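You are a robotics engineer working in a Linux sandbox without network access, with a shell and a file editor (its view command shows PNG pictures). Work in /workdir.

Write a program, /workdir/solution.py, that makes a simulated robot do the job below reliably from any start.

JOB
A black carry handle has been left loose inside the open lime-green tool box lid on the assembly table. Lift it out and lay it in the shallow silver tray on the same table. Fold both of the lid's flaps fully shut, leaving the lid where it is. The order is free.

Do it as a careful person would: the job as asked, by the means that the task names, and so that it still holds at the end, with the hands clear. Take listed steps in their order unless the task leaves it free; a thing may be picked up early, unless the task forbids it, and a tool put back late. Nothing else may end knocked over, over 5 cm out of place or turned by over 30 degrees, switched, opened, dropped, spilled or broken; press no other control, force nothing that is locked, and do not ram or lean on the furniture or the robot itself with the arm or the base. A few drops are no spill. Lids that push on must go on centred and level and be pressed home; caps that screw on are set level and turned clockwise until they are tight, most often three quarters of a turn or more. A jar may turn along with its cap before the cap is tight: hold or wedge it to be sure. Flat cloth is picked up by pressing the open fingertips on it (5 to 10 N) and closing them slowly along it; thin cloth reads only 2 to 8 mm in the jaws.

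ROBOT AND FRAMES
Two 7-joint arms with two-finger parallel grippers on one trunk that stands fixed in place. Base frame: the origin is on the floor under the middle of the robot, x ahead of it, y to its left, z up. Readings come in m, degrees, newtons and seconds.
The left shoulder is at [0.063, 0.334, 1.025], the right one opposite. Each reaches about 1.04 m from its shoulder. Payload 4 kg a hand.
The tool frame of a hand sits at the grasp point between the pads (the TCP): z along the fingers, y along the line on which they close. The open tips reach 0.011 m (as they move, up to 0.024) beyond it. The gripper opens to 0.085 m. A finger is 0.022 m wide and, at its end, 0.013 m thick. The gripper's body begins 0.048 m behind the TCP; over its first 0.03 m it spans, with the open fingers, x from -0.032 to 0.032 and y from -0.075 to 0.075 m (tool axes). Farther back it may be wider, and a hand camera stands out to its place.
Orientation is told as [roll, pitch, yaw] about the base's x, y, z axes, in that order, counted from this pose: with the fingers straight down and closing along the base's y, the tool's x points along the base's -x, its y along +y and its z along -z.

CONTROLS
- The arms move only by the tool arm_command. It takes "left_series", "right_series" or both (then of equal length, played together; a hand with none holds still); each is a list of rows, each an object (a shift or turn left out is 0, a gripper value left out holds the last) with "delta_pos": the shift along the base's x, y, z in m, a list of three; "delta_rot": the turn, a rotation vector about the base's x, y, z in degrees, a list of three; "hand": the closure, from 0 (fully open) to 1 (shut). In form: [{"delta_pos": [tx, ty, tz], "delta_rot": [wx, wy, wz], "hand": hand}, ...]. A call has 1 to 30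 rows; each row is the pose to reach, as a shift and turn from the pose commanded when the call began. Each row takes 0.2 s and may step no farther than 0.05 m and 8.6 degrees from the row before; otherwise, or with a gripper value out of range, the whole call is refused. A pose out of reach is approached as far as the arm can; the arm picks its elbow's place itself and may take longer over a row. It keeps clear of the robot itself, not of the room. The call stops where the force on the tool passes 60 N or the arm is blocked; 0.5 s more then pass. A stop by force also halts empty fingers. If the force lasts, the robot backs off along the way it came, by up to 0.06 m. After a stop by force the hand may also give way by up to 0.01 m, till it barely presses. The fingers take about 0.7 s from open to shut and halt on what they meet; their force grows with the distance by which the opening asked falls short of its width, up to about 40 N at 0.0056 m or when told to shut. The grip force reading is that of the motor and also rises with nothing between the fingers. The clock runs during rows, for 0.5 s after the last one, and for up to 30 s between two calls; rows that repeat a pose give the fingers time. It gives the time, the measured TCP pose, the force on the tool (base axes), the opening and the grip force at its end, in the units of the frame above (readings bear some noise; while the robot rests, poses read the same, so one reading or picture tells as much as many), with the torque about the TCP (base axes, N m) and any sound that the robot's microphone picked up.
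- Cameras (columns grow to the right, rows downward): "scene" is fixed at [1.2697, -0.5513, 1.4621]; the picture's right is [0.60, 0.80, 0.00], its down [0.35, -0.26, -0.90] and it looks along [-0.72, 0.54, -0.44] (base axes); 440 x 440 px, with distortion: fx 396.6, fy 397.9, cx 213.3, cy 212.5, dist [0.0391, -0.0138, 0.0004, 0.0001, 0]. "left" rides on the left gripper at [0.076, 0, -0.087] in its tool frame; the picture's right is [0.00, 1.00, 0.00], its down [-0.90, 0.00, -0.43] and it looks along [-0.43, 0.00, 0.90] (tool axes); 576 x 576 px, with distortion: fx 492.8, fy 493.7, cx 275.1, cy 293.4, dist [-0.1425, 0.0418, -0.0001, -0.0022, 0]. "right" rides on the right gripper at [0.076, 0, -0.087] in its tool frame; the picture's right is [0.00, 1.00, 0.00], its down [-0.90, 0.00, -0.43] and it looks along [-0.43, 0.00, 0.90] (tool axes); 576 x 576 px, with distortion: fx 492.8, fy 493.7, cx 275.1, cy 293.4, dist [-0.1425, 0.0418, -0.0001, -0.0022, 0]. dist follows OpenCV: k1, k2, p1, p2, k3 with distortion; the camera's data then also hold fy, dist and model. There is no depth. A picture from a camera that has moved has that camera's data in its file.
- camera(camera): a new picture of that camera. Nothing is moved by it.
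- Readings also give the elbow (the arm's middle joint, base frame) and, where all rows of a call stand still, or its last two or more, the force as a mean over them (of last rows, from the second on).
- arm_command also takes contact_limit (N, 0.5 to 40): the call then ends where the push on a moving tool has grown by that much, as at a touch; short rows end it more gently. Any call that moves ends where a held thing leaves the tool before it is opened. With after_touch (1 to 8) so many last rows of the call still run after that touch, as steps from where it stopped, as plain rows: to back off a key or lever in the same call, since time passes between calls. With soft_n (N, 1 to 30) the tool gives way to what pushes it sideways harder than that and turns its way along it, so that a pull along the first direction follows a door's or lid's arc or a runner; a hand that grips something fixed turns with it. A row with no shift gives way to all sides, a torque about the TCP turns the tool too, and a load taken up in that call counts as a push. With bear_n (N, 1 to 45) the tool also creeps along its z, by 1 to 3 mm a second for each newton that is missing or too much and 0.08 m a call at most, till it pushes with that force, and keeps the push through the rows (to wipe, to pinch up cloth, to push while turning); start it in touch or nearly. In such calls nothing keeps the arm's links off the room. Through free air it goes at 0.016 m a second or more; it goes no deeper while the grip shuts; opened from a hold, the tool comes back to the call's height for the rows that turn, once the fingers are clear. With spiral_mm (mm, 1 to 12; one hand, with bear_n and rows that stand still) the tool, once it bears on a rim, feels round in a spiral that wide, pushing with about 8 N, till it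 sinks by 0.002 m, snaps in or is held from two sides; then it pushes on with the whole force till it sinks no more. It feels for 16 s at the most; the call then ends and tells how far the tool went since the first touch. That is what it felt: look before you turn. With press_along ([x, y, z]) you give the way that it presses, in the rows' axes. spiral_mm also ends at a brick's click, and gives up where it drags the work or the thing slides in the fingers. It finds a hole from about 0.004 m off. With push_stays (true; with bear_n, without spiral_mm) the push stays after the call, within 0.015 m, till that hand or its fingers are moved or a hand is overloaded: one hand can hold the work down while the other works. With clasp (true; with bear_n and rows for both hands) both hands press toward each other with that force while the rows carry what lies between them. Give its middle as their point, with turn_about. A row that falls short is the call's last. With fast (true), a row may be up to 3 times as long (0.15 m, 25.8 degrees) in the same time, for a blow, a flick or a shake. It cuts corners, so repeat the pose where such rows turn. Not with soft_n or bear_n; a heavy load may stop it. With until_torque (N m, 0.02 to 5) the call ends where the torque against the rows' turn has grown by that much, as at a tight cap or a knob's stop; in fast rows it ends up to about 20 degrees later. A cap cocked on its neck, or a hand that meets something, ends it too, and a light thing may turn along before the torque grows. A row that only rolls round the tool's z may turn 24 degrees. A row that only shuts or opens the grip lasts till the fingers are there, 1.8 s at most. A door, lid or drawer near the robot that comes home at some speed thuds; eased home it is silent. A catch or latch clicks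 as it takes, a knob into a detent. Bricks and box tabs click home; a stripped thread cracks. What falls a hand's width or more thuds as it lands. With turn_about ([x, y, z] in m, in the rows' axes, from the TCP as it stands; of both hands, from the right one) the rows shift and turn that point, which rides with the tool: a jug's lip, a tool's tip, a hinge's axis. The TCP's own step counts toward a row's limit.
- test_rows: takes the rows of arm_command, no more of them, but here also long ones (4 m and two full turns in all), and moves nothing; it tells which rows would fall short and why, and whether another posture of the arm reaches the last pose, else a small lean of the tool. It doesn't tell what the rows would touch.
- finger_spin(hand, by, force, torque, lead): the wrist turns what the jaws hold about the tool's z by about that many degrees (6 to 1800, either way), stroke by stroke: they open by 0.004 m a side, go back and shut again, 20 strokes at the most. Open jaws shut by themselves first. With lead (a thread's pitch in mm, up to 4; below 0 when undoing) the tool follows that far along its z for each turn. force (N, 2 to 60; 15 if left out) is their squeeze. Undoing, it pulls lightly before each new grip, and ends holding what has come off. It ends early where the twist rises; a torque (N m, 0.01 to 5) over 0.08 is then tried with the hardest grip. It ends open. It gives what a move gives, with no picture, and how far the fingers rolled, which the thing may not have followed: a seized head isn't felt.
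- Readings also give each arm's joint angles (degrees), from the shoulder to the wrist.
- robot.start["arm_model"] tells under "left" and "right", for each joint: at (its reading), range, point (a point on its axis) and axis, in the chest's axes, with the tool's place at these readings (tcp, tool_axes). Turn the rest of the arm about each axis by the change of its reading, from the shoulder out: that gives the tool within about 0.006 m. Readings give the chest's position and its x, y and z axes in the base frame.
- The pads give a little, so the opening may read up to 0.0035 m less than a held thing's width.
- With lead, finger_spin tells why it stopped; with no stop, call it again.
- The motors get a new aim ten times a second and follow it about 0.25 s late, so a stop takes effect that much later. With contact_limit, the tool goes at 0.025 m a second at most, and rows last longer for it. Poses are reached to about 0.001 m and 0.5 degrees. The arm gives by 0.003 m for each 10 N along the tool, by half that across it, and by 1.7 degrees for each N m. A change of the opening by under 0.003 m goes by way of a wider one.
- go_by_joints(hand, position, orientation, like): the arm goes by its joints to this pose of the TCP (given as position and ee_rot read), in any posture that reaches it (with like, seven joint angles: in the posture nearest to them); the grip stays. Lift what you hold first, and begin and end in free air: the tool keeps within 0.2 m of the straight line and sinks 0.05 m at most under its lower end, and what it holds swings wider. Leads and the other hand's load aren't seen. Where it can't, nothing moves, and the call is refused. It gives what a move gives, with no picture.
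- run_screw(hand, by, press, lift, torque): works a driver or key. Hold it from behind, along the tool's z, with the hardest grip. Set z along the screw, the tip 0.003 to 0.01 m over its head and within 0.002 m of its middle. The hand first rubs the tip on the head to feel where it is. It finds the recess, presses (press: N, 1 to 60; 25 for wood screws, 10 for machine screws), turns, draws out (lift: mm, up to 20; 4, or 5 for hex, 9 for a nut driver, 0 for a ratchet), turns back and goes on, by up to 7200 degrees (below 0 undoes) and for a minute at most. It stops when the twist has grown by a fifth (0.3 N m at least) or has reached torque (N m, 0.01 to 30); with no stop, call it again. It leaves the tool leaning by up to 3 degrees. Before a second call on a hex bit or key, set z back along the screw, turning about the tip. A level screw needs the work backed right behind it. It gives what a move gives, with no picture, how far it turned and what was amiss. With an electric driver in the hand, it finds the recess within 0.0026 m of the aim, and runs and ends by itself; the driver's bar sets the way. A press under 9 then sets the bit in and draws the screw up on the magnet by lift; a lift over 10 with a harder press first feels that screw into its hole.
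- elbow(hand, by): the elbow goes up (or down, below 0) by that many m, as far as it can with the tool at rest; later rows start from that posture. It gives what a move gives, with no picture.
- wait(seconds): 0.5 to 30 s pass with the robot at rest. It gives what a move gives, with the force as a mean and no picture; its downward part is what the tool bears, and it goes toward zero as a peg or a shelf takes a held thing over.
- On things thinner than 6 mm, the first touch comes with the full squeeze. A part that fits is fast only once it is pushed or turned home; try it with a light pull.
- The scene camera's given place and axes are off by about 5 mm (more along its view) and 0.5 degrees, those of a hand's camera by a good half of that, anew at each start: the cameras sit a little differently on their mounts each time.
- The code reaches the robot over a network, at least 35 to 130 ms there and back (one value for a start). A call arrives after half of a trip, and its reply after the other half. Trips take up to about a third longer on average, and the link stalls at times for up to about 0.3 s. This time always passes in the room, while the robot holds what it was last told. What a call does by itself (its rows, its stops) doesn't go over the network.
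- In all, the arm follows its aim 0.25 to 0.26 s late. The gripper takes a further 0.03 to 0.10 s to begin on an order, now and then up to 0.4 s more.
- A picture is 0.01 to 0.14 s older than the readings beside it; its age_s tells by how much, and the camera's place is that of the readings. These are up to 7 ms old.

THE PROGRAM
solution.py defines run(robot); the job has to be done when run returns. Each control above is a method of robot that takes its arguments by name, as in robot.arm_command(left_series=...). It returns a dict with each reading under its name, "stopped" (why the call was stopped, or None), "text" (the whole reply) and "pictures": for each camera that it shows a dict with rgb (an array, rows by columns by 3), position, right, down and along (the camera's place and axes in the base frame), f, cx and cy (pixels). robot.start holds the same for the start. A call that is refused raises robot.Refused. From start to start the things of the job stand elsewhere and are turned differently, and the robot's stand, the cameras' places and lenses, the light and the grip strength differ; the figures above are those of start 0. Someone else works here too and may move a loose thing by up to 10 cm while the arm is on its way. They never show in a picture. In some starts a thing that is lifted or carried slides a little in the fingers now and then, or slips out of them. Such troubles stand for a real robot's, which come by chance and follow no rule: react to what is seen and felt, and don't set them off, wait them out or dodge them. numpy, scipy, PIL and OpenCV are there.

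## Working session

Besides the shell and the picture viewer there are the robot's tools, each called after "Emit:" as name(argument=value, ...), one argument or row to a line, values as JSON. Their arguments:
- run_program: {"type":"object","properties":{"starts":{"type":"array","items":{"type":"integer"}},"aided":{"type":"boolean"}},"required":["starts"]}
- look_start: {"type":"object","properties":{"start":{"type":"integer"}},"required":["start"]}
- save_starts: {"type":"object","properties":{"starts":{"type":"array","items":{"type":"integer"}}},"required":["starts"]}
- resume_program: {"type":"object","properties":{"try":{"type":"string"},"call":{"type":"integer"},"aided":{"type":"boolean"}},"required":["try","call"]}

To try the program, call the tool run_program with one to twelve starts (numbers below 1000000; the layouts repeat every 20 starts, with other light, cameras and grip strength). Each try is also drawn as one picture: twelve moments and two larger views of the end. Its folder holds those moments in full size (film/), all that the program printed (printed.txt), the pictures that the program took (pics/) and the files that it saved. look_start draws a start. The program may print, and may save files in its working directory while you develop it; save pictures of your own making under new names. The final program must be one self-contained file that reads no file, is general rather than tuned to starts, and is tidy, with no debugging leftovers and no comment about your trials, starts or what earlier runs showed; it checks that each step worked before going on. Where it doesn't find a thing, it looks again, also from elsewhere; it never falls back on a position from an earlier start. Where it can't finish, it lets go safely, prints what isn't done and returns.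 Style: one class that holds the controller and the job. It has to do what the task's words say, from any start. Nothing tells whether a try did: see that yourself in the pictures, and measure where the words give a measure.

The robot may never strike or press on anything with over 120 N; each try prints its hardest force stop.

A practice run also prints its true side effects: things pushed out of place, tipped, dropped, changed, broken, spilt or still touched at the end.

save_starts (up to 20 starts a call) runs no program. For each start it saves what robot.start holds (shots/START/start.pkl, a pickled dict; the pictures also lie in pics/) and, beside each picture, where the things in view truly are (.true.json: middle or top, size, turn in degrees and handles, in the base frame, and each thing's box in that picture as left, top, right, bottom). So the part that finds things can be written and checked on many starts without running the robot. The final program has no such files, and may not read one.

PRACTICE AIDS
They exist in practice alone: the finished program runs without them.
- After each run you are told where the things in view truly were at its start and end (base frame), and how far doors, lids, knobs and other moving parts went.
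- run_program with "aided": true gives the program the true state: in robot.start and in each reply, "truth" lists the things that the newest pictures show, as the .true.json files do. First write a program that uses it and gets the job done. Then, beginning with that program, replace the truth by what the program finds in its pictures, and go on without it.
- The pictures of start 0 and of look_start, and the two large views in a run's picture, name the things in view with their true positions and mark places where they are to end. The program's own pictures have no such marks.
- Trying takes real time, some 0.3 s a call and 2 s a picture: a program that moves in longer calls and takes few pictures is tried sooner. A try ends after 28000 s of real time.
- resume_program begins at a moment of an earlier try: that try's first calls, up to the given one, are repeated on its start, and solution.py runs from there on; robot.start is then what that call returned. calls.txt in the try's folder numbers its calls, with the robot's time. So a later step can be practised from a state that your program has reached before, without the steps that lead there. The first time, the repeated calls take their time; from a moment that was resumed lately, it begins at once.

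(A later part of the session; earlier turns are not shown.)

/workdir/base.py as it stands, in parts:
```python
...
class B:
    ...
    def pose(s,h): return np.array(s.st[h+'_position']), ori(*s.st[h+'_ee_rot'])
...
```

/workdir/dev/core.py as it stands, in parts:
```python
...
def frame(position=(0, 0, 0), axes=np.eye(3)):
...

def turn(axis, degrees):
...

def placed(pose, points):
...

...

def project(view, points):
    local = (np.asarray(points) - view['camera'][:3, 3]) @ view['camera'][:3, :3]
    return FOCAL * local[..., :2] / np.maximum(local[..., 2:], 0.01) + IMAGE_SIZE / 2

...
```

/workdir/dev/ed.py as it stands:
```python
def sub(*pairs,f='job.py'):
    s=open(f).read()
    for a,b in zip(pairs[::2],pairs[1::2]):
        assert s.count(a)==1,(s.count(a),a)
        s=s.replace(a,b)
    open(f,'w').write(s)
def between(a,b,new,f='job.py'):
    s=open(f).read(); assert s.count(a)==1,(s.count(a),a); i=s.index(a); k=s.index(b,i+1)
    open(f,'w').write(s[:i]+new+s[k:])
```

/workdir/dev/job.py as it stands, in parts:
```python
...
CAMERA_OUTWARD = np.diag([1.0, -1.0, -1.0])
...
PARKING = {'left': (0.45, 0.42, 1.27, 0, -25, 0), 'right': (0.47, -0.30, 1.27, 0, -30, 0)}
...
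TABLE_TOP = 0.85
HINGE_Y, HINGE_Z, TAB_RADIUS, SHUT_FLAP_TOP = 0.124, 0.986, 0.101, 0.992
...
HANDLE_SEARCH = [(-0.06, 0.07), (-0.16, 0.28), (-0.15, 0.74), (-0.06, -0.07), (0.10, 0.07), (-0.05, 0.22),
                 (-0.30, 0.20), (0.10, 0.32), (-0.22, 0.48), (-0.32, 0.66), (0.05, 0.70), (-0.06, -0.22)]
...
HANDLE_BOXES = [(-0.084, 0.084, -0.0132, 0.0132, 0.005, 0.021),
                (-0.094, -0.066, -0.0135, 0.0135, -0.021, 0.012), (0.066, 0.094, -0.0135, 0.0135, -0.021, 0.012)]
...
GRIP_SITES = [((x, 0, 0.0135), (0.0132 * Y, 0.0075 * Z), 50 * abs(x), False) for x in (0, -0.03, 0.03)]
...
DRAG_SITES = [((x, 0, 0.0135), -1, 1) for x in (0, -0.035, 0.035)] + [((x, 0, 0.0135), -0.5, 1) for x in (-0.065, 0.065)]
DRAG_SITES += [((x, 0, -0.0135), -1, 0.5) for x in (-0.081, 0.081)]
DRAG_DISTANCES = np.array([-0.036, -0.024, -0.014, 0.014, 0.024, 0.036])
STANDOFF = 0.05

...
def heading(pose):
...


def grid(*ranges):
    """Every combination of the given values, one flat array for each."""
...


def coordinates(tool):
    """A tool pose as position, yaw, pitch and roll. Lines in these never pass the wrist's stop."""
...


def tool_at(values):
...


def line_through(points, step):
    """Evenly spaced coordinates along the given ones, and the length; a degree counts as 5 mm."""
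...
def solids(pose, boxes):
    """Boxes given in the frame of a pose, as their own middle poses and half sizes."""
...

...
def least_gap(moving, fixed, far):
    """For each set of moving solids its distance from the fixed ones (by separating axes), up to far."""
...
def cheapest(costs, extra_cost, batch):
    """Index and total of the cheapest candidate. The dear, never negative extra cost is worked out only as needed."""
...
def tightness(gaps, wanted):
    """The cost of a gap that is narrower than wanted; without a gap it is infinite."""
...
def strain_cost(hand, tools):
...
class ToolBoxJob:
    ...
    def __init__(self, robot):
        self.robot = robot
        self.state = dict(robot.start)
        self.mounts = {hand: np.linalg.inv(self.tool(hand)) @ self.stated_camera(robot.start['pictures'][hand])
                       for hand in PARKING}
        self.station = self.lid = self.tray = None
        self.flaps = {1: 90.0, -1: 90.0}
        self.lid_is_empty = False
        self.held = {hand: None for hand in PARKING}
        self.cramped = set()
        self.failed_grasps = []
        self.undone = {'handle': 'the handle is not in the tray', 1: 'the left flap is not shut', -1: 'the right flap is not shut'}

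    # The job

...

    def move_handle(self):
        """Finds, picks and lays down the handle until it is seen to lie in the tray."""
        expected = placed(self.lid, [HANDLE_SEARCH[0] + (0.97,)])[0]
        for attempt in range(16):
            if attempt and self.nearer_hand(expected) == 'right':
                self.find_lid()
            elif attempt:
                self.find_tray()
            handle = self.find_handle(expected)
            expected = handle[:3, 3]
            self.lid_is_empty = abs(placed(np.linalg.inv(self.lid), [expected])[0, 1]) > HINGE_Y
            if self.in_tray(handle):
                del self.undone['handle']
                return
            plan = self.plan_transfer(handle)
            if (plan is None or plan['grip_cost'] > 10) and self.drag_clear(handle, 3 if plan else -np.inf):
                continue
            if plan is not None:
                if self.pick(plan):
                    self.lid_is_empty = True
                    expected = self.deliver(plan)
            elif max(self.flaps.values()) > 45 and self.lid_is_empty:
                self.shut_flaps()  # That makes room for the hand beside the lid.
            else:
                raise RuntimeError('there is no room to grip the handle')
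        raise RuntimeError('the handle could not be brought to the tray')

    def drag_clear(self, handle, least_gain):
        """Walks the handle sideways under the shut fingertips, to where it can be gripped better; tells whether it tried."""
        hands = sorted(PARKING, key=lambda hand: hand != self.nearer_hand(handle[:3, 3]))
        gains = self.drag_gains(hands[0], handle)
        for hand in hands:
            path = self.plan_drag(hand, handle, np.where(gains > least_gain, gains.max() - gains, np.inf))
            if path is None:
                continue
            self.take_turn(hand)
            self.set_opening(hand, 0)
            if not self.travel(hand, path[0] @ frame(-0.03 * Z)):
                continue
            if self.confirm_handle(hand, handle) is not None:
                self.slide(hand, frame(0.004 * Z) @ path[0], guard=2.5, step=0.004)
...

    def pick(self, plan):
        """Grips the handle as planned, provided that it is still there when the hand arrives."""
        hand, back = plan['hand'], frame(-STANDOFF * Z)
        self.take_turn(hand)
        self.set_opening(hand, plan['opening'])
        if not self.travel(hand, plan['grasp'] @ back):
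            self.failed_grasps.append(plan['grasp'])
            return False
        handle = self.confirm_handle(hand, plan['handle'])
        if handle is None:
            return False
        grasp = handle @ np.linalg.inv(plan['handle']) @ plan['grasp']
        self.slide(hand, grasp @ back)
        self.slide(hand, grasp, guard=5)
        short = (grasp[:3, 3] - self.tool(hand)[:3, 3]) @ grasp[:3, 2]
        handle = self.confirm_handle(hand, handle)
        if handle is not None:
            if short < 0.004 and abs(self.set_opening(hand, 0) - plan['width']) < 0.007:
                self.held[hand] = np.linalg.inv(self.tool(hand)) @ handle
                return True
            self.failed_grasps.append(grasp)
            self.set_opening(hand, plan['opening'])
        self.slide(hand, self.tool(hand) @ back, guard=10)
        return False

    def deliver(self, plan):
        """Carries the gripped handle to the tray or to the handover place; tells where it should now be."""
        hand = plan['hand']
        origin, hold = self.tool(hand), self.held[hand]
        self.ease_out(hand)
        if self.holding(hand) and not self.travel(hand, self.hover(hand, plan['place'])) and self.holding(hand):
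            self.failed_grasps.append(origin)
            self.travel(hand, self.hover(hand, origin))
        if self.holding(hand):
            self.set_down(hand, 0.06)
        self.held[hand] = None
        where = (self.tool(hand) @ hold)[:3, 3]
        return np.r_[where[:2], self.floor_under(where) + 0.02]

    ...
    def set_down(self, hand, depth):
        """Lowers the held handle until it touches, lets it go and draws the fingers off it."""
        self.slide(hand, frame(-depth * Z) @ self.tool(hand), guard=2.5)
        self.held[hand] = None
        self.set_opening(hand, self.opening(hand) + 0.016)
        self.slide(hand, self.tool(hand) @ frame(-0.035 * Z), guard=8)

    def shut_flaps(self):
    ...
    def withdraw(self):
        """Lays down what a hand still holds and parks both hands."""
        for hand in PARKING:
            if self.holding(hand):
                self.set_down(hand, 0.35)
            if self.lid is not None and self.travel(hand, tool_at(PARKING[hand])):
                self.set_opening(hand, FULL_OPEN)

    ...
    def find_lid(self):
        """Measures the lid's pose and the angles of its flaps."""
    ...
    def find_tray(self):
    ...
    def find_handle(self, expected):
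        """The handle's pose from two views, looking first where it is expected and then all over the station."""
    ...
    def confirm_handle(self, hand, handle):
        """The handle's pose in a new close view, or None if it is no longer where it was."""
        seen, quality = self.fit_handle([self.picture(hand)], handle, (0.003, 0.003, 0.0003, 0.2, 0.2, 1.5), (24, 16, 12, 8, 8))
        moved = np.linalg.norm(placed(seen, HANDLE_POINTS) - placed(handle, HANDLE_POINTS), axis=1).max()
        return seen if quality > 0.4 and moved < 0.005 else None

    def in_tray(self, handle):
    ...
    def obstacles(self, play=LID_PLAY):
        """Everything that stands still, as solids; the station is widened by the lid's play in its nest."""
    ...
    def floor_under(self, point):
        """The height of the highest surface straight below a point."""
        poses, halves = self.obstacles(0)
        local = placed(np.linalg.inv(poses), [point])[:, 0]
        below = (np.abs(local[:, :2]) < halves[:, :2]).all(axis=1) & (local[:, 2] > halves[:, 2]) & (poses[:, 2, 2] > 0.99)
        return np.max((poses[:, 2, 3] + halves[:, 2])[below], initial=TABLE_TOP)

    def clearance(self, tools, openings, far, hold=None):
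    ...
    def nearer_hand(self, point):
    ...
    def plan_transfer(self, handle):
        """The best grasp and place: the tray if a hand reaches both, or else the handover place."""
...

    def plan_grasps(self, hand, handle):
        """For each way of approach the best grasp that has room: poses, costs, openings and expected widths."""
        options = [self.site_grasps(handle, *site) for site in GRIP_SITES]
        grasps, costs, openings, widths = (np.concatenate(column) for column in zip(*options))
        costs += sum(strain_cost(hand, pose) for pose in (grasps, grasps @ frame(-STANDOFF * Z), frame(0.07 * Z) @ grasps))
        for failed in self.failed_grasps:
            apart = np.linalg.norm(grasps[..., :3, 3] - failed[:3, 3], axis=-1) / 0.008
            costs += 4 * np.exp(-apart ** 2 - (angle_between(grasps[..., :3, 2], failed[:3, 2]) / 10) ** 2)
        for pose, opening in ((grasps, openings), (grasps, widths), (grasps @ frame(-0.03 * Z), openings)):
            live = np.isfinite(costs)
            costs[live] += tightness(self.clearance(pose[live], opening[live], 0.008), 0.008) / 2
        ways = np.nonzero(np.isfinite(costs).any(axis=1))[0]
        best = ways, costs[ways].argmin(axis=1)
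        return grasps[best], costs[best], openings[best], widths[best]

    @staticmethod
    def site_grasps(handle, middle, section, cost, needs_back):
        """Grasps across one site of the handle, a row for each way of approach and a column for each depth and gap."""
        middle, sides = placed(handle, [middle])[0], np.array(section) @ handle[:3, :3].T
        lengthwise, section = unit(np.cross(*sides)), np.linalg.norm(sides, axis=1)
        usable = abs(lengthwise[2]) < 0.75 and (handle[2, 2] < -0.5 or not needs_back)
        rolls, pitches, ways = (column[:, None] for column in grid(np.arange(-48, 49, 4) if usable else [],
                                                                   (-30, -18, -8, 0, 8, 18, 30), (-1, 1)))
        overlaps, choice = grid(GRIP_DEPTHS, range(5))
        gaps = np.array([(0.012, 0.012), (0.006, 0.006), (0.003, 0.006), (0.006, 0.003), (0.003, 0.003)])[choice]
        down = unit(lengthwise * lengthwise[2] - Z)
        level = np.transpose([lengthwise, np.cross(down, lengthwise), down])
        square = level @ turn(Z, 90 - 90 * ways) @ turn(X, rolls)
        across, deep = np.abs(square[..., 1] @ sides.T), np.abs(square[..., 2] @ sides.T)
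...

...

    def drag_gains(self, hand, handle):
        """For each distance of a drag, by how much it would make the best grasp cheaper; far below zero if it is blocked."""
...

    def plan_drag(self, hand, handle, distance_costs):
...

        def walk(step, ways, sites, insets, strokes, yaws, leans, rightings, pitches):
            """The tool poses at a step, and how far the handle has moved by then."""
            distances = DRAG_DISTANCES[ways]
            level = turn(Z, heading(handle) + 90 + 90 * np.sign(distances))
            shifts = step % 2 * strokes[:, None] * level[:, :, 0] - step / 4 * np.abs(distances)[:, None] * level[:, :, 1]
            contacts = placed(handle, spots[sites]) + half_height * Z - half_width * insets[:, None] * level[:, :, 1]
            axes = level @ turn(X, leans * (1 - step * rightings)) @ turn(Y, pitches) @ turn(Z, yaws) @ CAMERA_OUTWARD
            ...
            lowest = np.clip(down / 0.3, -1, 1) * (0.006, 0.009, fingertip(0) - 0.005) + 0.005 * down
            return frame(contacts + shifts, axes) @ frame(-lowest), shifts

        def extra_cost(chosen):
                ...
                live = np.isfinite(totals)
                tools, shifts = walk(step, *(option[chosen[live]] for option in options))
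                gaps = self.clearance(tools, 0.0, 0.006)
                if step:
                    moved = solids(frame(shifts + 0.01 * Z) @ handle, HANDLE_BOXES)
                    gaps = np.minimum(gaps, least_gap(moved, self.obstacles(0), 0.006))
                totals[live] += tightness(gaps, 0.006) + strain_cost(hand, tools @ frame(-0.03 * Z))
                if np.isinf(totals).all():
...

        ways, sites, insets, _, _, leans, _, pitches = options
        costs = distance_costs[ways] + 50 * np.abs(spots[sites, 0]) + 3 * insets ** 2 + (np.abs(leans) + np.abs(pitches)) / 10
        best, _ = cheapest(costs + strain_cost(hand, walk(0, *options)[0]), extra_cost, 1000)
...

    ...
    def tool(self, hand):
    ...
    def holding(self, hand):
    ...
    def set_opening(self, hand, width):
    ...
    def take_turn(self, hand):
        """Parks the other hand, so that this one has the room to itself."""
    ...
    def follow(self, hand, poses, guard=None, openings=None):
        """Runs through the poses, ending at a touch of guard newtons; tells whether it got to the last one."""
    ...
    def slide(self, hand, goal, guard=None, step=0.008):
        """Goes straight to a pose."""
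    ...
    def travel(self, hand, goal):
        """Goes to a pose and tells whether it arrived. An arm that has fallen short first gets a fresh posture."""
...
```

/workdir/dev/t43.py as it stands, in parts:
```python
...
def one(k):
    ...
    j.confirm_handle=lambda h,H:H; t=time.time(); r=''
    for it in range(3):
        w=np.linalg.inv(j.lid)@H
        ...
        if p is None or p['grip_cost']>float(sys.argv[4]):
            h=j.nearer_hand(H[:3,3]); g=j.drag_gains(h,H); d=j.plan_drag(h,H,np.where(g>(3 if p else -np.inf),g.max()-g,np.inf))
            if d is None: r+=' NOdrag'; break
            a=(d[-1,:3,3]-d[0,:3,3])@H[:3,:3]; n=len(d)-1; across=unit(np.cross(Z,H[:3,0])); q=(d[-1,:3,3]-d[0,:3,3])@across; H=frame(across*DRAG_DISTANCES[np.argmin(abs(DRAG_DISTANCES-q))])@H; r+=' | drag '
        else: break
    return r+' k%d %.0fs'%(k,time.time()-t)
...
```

```bash
cd /workdir/dev; cat > e45.py <<'EOF'
from ed import *
between("    def move_handle(","    def pick(","""    def move_handle(self):
        \"\"\"Finds, picks and lays down the handle until it is seen to lie in the tray.\"\"\"
        handle, expected = None, placed(self.lid, [HANDLE_SEARCH[0] + (0.97,)])[0]
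        for attempt in range(20):
            if attempt and self.nearer_hand(expected) == 'right':
                self.find_lid()
            elif attempt:
                self.find_tray()
            before, handle = handle, self.find_handle(expected)
            expected = handle[:3, 3]
            self.lid_is_empty = abs(placed(np.linalg.inv(self.lid), [expected])[0, 1]) > HINGE_Y
            if self.in_tray(handle):
                del self.undone['handle']
                return
            if same_place(before, handle):
                self.ways_to_shift.reverse()
            plan = self.plan_transfer(handle)
            grip_cost = plan['grip_cost'] if plan else np.inf
            if grip_cost > 10 and self.shift_clear(handle, grip_cost):
                continue
            if plan:
                if self.pick(plan, 0.007 + 0.002 * len(self.failed_grasps)):
                    self.lid_is_empty = True
                    expected = self.deliver(plan)
            elif max(self.flaps.values()) > 45 and self.lid_is_empty:
                self.shut_flaps()  # That makes room for the hand beside the lid.
            else:
                raise RuntimeError('there is no room to grip the handle')
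        raise RuntimeError('the handle could not be brought to the tray')

    def shift_clear(self, handle, grip_cost):
        \"\"\"Shifts the handle to where it can be gripped better; tells whether there was a way to try.\"\"\"
        hands = sorted(PARKING, key=lambda hand: hand != self.nearer_hand(handle[:3, 3]))
        shifts, costs = self.better_places(hands[0], handle, grip_cost)
        return len(shifts) > 0 and any(way(hand, handle, shifts, costs) for hand in hands for way in self.ways_to_shift)

    def tow(self, hand, handle, shifts, costs):
        \"\"\"Grips the handle however it can and draws it along just off the floor.\"\"\"
        plan = self.plan_tow(hand, handle, shifts, costs)
        if plan and self.pick(plan, 0.02):
            raised = frame(0.006 * Z) @ self.tool(hand)
            if self.slide(hand, raised, guard=7):
                self.slide(hand, frame(plan['shift']) @ raised, guard=7)
            self.set_down(hand, 0.05)
        return plan is not None

    def drag(self, hand, handle, shifts, costs):
        \"\"\"Sets the shut fingertips on the handle and walks it sideways under them.\"\"\"
        path = self.plan_drag(hand, handle, shifts, costs)
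        if path is None:
            return False
        self.take_turn(hand)
        self.set_opening(hand, 0)
        if not self.travel(hand, path[0] @ frame(-0.03 * Z)):
            return False
        if self.confirm_handle(hand, handle) is not None:
            self.slide(hand, frame(0.004 * Z) @ path[0], guard=2.5, step=0.004)
            if not self.slide(hand, frame(-0.007 * Z) @ path[0], guard=2.5, step=0.002):
                path[:, 2, 3] += self.tool(hand)[2, 3] - path[0, 2, 3] - 0.0015
                self.follow(hand, tool_at(line_through([coordinates(pose) for pose in path], 0.005)[0]), guard=12)
            self.slide(hand, frame(0.005 * Z) @ self.tool(hand) @ frame(-0.025 * Z), guard=10)
        return True

""")
between("    def drag_gains(","        def walk(","""    def better_places(self, hand, handle, grip_cost):
        \"\"\"The level shifts of the handle that are open and make it clearly easier to grip, and the cost of each place.\"\"\"
        def place_cost(pose):
            overhead = frame(pose[:3, 3] + 0.04 * Z, turn(Z, heading(pose)) @ CAMERA_OUTWARD)
            depth_under_cover = -self.clearance(overhead[None], 0.0, 0.0)[0]
            return self.plan_grasps(hand, pose, GRIP_SITES[:1], (0,))[1].min(initial=30) + 200 * depth_under_cover

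        shifts, middle = SHIFTS @ turn(Z, heading(handle)).T, handle[:3, 3]
        shifts = shifts[[abs(self.floor_under(middle + shift) - self.floor_under(middle)) < 0.035 for shift in shifts]]
        for share in (0.25, 0.5, 0.75, 1):
            moved = solids(frame(share * shifts + 0.01 * Z) @ handle, HANDLE_BOXES)
            shifts = shifts[least_gap(moved, self.obstacles(0), 0.0) > -0.002]
        costs = np.array([place_cost(frame(shift) @ handle) + 15 * np.linalg.norm(shift) for shift in shifts])
        better = costs < min(grip_cost, place_cost(handle)) - 2.5
        return shifts[better], costs[better]

    def plan_tow(self, hand, handle, shifts, shift_costs):
        \"\"\"The best grasp and shift for drawing the handle along, or None.\"\"\"
        grasps, costs, openings, widths = self.plan_grasps(hand, handle)
        grasp, shift = grid(np.arange(len(grasps)), np.arange(len(shifts)))

        def extra_cost(chosen):
            poses = [frame(share * shifts[shift[chosen]] + 0.006 * Z) @ grasps[grasp[chosen]] for share in (0.25, 0.5, 0.75, 1)]
            poses.append(poses[-1] @ frame(-0.035 * Z))
            gaps = np.min([self.clearance(pose, widths[grasp[chosen]] + 0.004, 0.008) for pose in poses], axis=0)
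            return tightness(gaps, 0.008) + strain_cost(hand, poses[-1])

        best, _ = cheapest(costs[grasp] + shift_costs[shift], extra_cost, 500)
        return None if best is None else {'hand': hand, 'handle': handle, 'grasp': grasps[grasp[best]], 'shift': shifts[shift[best]],
                                          'opening': openings[grasp[best]], 'width': widths[grasp[best]]}

    def plan_drag(self, hand, handle, shifts, shift_costs):
        \"\"\"Tool poses that draw the handle sideways, or None. They zigzag, since a straight pull would tip it.\"\"\"
        spots = np.array([spot for spot, low, high in DRAG_SITES if low <= np.clip(handle[2, 2], -1, 1) <= high])
        sideways = (np.abs(shifts @ handle[:3, 0]) < 0.001) & (np.linalg.norm(shifts, axis=1) < 0.04)
        options = grid(np.nonzero(sideways)[0], range(len(spots)), (0, 0.3, 0.6, 0.85), (-0.02, 0.02), (0, 90, 180, 270),
                       range(-10, 56, 5), (0, 1 / 6), range(-36, 37, 9))
        half_height, half_width = np.abs(handle[2, 1:3]) @ [(0.0132, 0.0075), (0.0075, 0.0132)]

""")
sub("""            distances = DRAG_DISTANCES[ways]
            level = turn(Z, heading(handle) + 90 + 90 * np.sign(distances))
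            shifts = step % 2 * strokes[:, None] * level[:, :, 0] - step / 4 * np.abs(distances)[:, None] * level[:, :, 1]
""","""            level = turn(Z, np.degrees(np.arctan2(shifts[ways, 1], shifts[ways, 0])) + 90)
            moves = step % 2 * strokes[:, None] * level[:, :, 0] + step / 4 * shifts[ways]
""",
"return frame(contacts + shifts, axes) @ frame(-lowest), shifts","return frame(contacts + moves, axes) @ frame(-lowest), moves",
"tools, shifts = walk(step,","tools, moves = walk(step,",
"""                    moved = solids(frame(shifts + 0.01 * Z) @ handle, HANDLE_BOXES)
                    gaps = np.minimum(gaps, least_gap(moved, self.obstacles(0), 0.006))
""","""                    moved = solids(frame(moves + 0.01 * Z) @ handle, HANDLE_BOXES)
                    gaps = np.minimum(gaps, least_gap(moved, self.obstacles(0), 0.004) + 0.002)
""",
"costs = distance_costs[ways] + 50 *","costs = shift_costs[ways] + 50 *",
"DRAG_DISTANCES = np.array([-0.036, -0.024, -0.014, 0.014, 0.024, 0.036])\n",
"""# Level shifts, along and across the bar, that may bring it into the open.
SHIFTS = np.array([(length * np.cos(angle), length * np.sin(angle), 0)
                   for length in (0.008, 0.014, 0.024, 0.038, 0.07, 0.11) for angle in np.radians(range(0, 360, 45))])
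""",
"initial=TABLE_TOP)","initial=0)",
"""    def pick(self, plan):
        \"\"\"Grips the handle as planned, provided that it is still there when the hand arrives.\"\"\"
""","""    def pick(self, plan, tolerance):
        \"\"\"Grips the handle as planned, provided that it is still there and feels as wide as it should.\"\"\"
""",
"""            if short < 0.004 and abs(self.set_opening(hand, 0) - plan['width']) < 0.007:
                self.held[hand] = np.linalg.inv(self.tool(hand)) @ handle
                return True
""","""            if short < 0.004 and abs(self.set_opening(hand, 0) - plan['width']) < tolerance:
                self.held[hand] = np.linalg.inv(self.tool(hand)) @ handle
            if self.holding(hand):
                return True
""",
"""        if self.holding(hand):
            self.set_down(hand, 0.06)
        self.held[hand] = None
""","""        self.set_down(hand, 0.06)
""",
"""        \"\"\"Lowers the held handle until it touches, lets it go and draws the fingers off it.\"\"\"
        self.slide(""","""        \"\"\"Lowers the handle, if it is still held, until it touches, lets it go and draws the fingers off it.\"\"\"
        if not self.holding(hand):
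            return
        self.slide(""",
"""            if self.holding(hand):
                self.set_down(hand, 0.35)
""","""            self.set_down(hand, 0.35)
""",
"""        \"\"\"The handle's pose in a new close view, or None if it is no longer where it was.\"\"\"
""","""        \"\"\"The handle's pose in a new close view, or None if it seems to have moved, unless that was just disproved.\"\"\"
        if same_place(self.doubted, handle):
            return handle
""",
"""        return seen if quality > 0.4 and moved < 0.005 else None
""","""        if quality > 0.4 and moved < 0.005:
            return seen
        self.doubted = handle
        return None
""",
"        self.failed_grasps = []\n","        self.failed_grasps = []\n        self.doubted = None\n        self.ways_to_shift = [self.tow, self.drag]\n",
"def project(view, points):","""def same_place(earlier, handle):
    \"\"\"Whether two sightings show the handle's ends at the same places.\"\"\"
    ends = np.outer((-0.08, 0.08), X)
    return earlier is not None and cdist(placed(earlier, ends), placed(handle, ends)).min(axis=1).max() < 0.007


def project(view, points):""",
"""    def plan_grasps(self, hand, handle):""","""    def plan_grasps(self, hand, handle, sites=GRIP_SITES, pitches=(-30, -18, -8, 0, 8, 18, 30)):""",
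"options = [self.site_grasps(handle, *site) for site in GRIP_SITES]","options = [self.site_grasps(handle, pitches, *site) for site in sites]",
"def site_grasps(handle, middle,","def site_grasps(handle, pitches, middle,",
"""grid(np.arange(-48, 49, 4) if usable else [],
                                                                   (-30, -18, -8, 0, 8, 18, 30), (-1, 1)))""","""grid(np.arange(-48, 49, 4) if usable else [], pitches, (-1, 1)))""")
between("            h=j.nearer_hand(H[:3,3]); g=","        else: break","""            h=j.nearer_hand(H[:3,3]); t1=time.time(); S,C=j.better_places(h,H,p['grip_cost'] if p else np.inf); r+=' n=%d(%.0fs)'%(len(S),time.time()-t1)
            if not len(S): break
            w=j.plan_tow(h,H,S,C); d=None if w and len(sys.argv)<6 else j.plan_drag(h,H,S,C)
            r+=' |'+(' tow' if w else '')+(' drag' if d is not None else '')+' '
            if w: H=frame(w['shift'])@H
            elif d is not None: q=d[-1,:3,3]-d[0,:3,3]; H=frame(S[np.argmin(np.linalg.norm(S-q,axis=1))])@H
            else: r+='NOWAY'; break
""",f='t43.py')
EOF
python3 e45.py; sed -i 's/for it in range(3)/for it in range(4)/' t43.py; python3 t43.py "[5,4,10,38,42,7,30,35,33,17,8,19,31,36,11,16,18,27,39,21,22,20,24,2,37,32]" "(-0.1,0.0,-0.11,0.11)" 15 10
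```

```text
-0.068 0.066 0.963 [-90, 0] g=11 ov=0.010 x=0.00 n=3(2s) | tow -0.078 0.056 0.963 [-90, 0] g=6 ov=0.017 x=-0.00 k5 15s
-0.046 0.070 0.963 [-90, -4] g=17 ov=0.012 x=0.03 n=1(2s) | tow -0.057 0.061 0.963 [-90, -4] g=9 ov=0.011 x=-0.00 k4 14s
-0.079 0.072 0.963 [-90, -11] g=13 ov=0.011 x=0.03 n=0(1s) k10 8s
-0.078 0.073 0.963 [-90, 4] g=17 ov=0.009 x=-0.03 n=5(2s) | tow -0.087 0.063 0.963 [-90, 4] g=9 ov=0.010 x=0.00 k38 17s
-0.056 0.079 0.963 [-90, 6] g=17 ov=0.013 x=0.08 n=3(3s) | tow -0.065 0.068 0.963 [-90, 6] g=12 ov=0.011 x=-0.03 n=0(3s) k42 23s
-0.070 0.082 0.963 [-90, 10] g=15 ov=0.016 x=-0.08 n=0(1s) k7 6s
-0.057 -0.090 0.970 [0, 3] g=20 ov=0.016 x=0.03 n=11(4s) | tow -0.041 -0.072 0.970 [0, 3] g=6 ov=0.026 x=0.00 k30 12s
-0.042 -0.088 0.970 [0, -10] g=13 ov=0.017 x=-0.03 n=1(1s) | tow -0.056 -0.068 0.970 [0, -10] g=7 ov=0.025 x=0.00 k35 9s
-0.070 -0.081 0.970 [0, 7] g=11 ov=0.020 x=0.03 n=5(3s) | tow -0.071 -0.073 0.970 [0, 7] g=8 ov=0.027 x=0.03 k33 11s
-0.043 -0.058 0.970 [0, 5] g=14 ov=0.004 x=-0.00 n=1(1s) | NOWAY k17 5s
-0.058 -0.054 0.970 [0, 3] g=12 ov=0.004 x=-0.00 n=1(1s) | NOWAY k8 5s
-0.046 -0.008 0.976 [0, -4] g=14 ov=0.027 x=0.00 n=4(1s) | tow -0.062 0.010 0.976 [0, -4] g=7 ov=0.016 x=-0.00 k19 7s
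-0.058 0.056 0.970 [0, 4] g=12 ov=0.004 x=0.00 n=6(3s) | tow -0.048 0.066 0.970 [0, 4] g=5 ov=0.028 x=0.00 k31 10s
-0.060 0.087 0.970 [0, -3] g=13 ov=0.018 x=0.00 n=8(4s) | tow -0.061 0.073 0.970 [0, -3] g=6 ov=0.026 x=-0.00 k36 12s
-0.053 0.089 0.970 [0, 6] g=15 ov=0.018 x=-0.03 n=7(2s) | tow -0.052 0.075 0.970 [0, 6] g=7 ov=0.024 x=-0.00 k11 10s
-0.057 -0.089 0.970 [180, -5] g=11 ov=0.017 x=-0.08 n=0(4s) k16 10s
-0.052 -0.083 0.970 [180, -6] g=25 ov=0.024 x=-0.08 n=2(4s) | tow -0.051 -0.069 0.970 [180, -6] g=9 ov=0.023 x=-0.08 k18 20s
-0.069 -0.083 0.970 [180, -5] g=24 ov=0.008 x=-0.08 n=2(4s) | tow -0.067 -0.069 0.970 [180, -5] g=20 ov=0.007 x=-0.08 n=0(5s) k27 27s
-0.046 -0.080 0.970 [180, -6] g=14 ov=0.021 x=-0.08 n=0(4s) k39 11s
-0.081 0.063 0.970 [180, -9] g=16 ov=0.024 x=-0.08 n=0(1s) k21 6s
-0.080 -0.091 0.963 [90, 5] g=13 ov=0.015 x=0.08 n=1(3s) | NOWAY k22 15s
-0.054 -0.083 0.963 [90, 1] g=16 ov=0.011 x=-0.08 n=3(3s) | tow -0.037 -0.066 0.963 [90, 1] g=12 ov=0.011 x=-0.00 n=3(3s) | tow -0.037 -0.058 0.963 [90, 1] g=7 ov=0.013 x=-0.00 k20 29s
-0.062 -0.071 0.963 [90, -2] g=18 ov=0.009 x=0.00 n=6(4s) | tow -0.072 -0.061 0.963 [90, -2] g=9 ov=0.014 x=-0.00 k24 19s
-0.061 -0.069 0.963 [90, 0] g=14 ov=0.011 x=-0.00 n=6(4s) | tow -0.051 -0.059 0.963 [90, 0] g=8 ov=0.013 x=-0.00 k2 19s
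-0.043 0.059 0.963 [90, 1] g=12 ov=0.015 x=-0.08 n=1(1s) | tow -0.071 0.085 0.963 [90, 1] g=7 ov=0.013 x=0.00 k37 14s
-0.071 0.068 0.963 [90, -7] g=12 ov=0.015 x=0.08 n=1(2s) | tow -0.080 0.079 0.963 [90, -7] g=9 ov=0.013 x=-0.00 k32 21s
```

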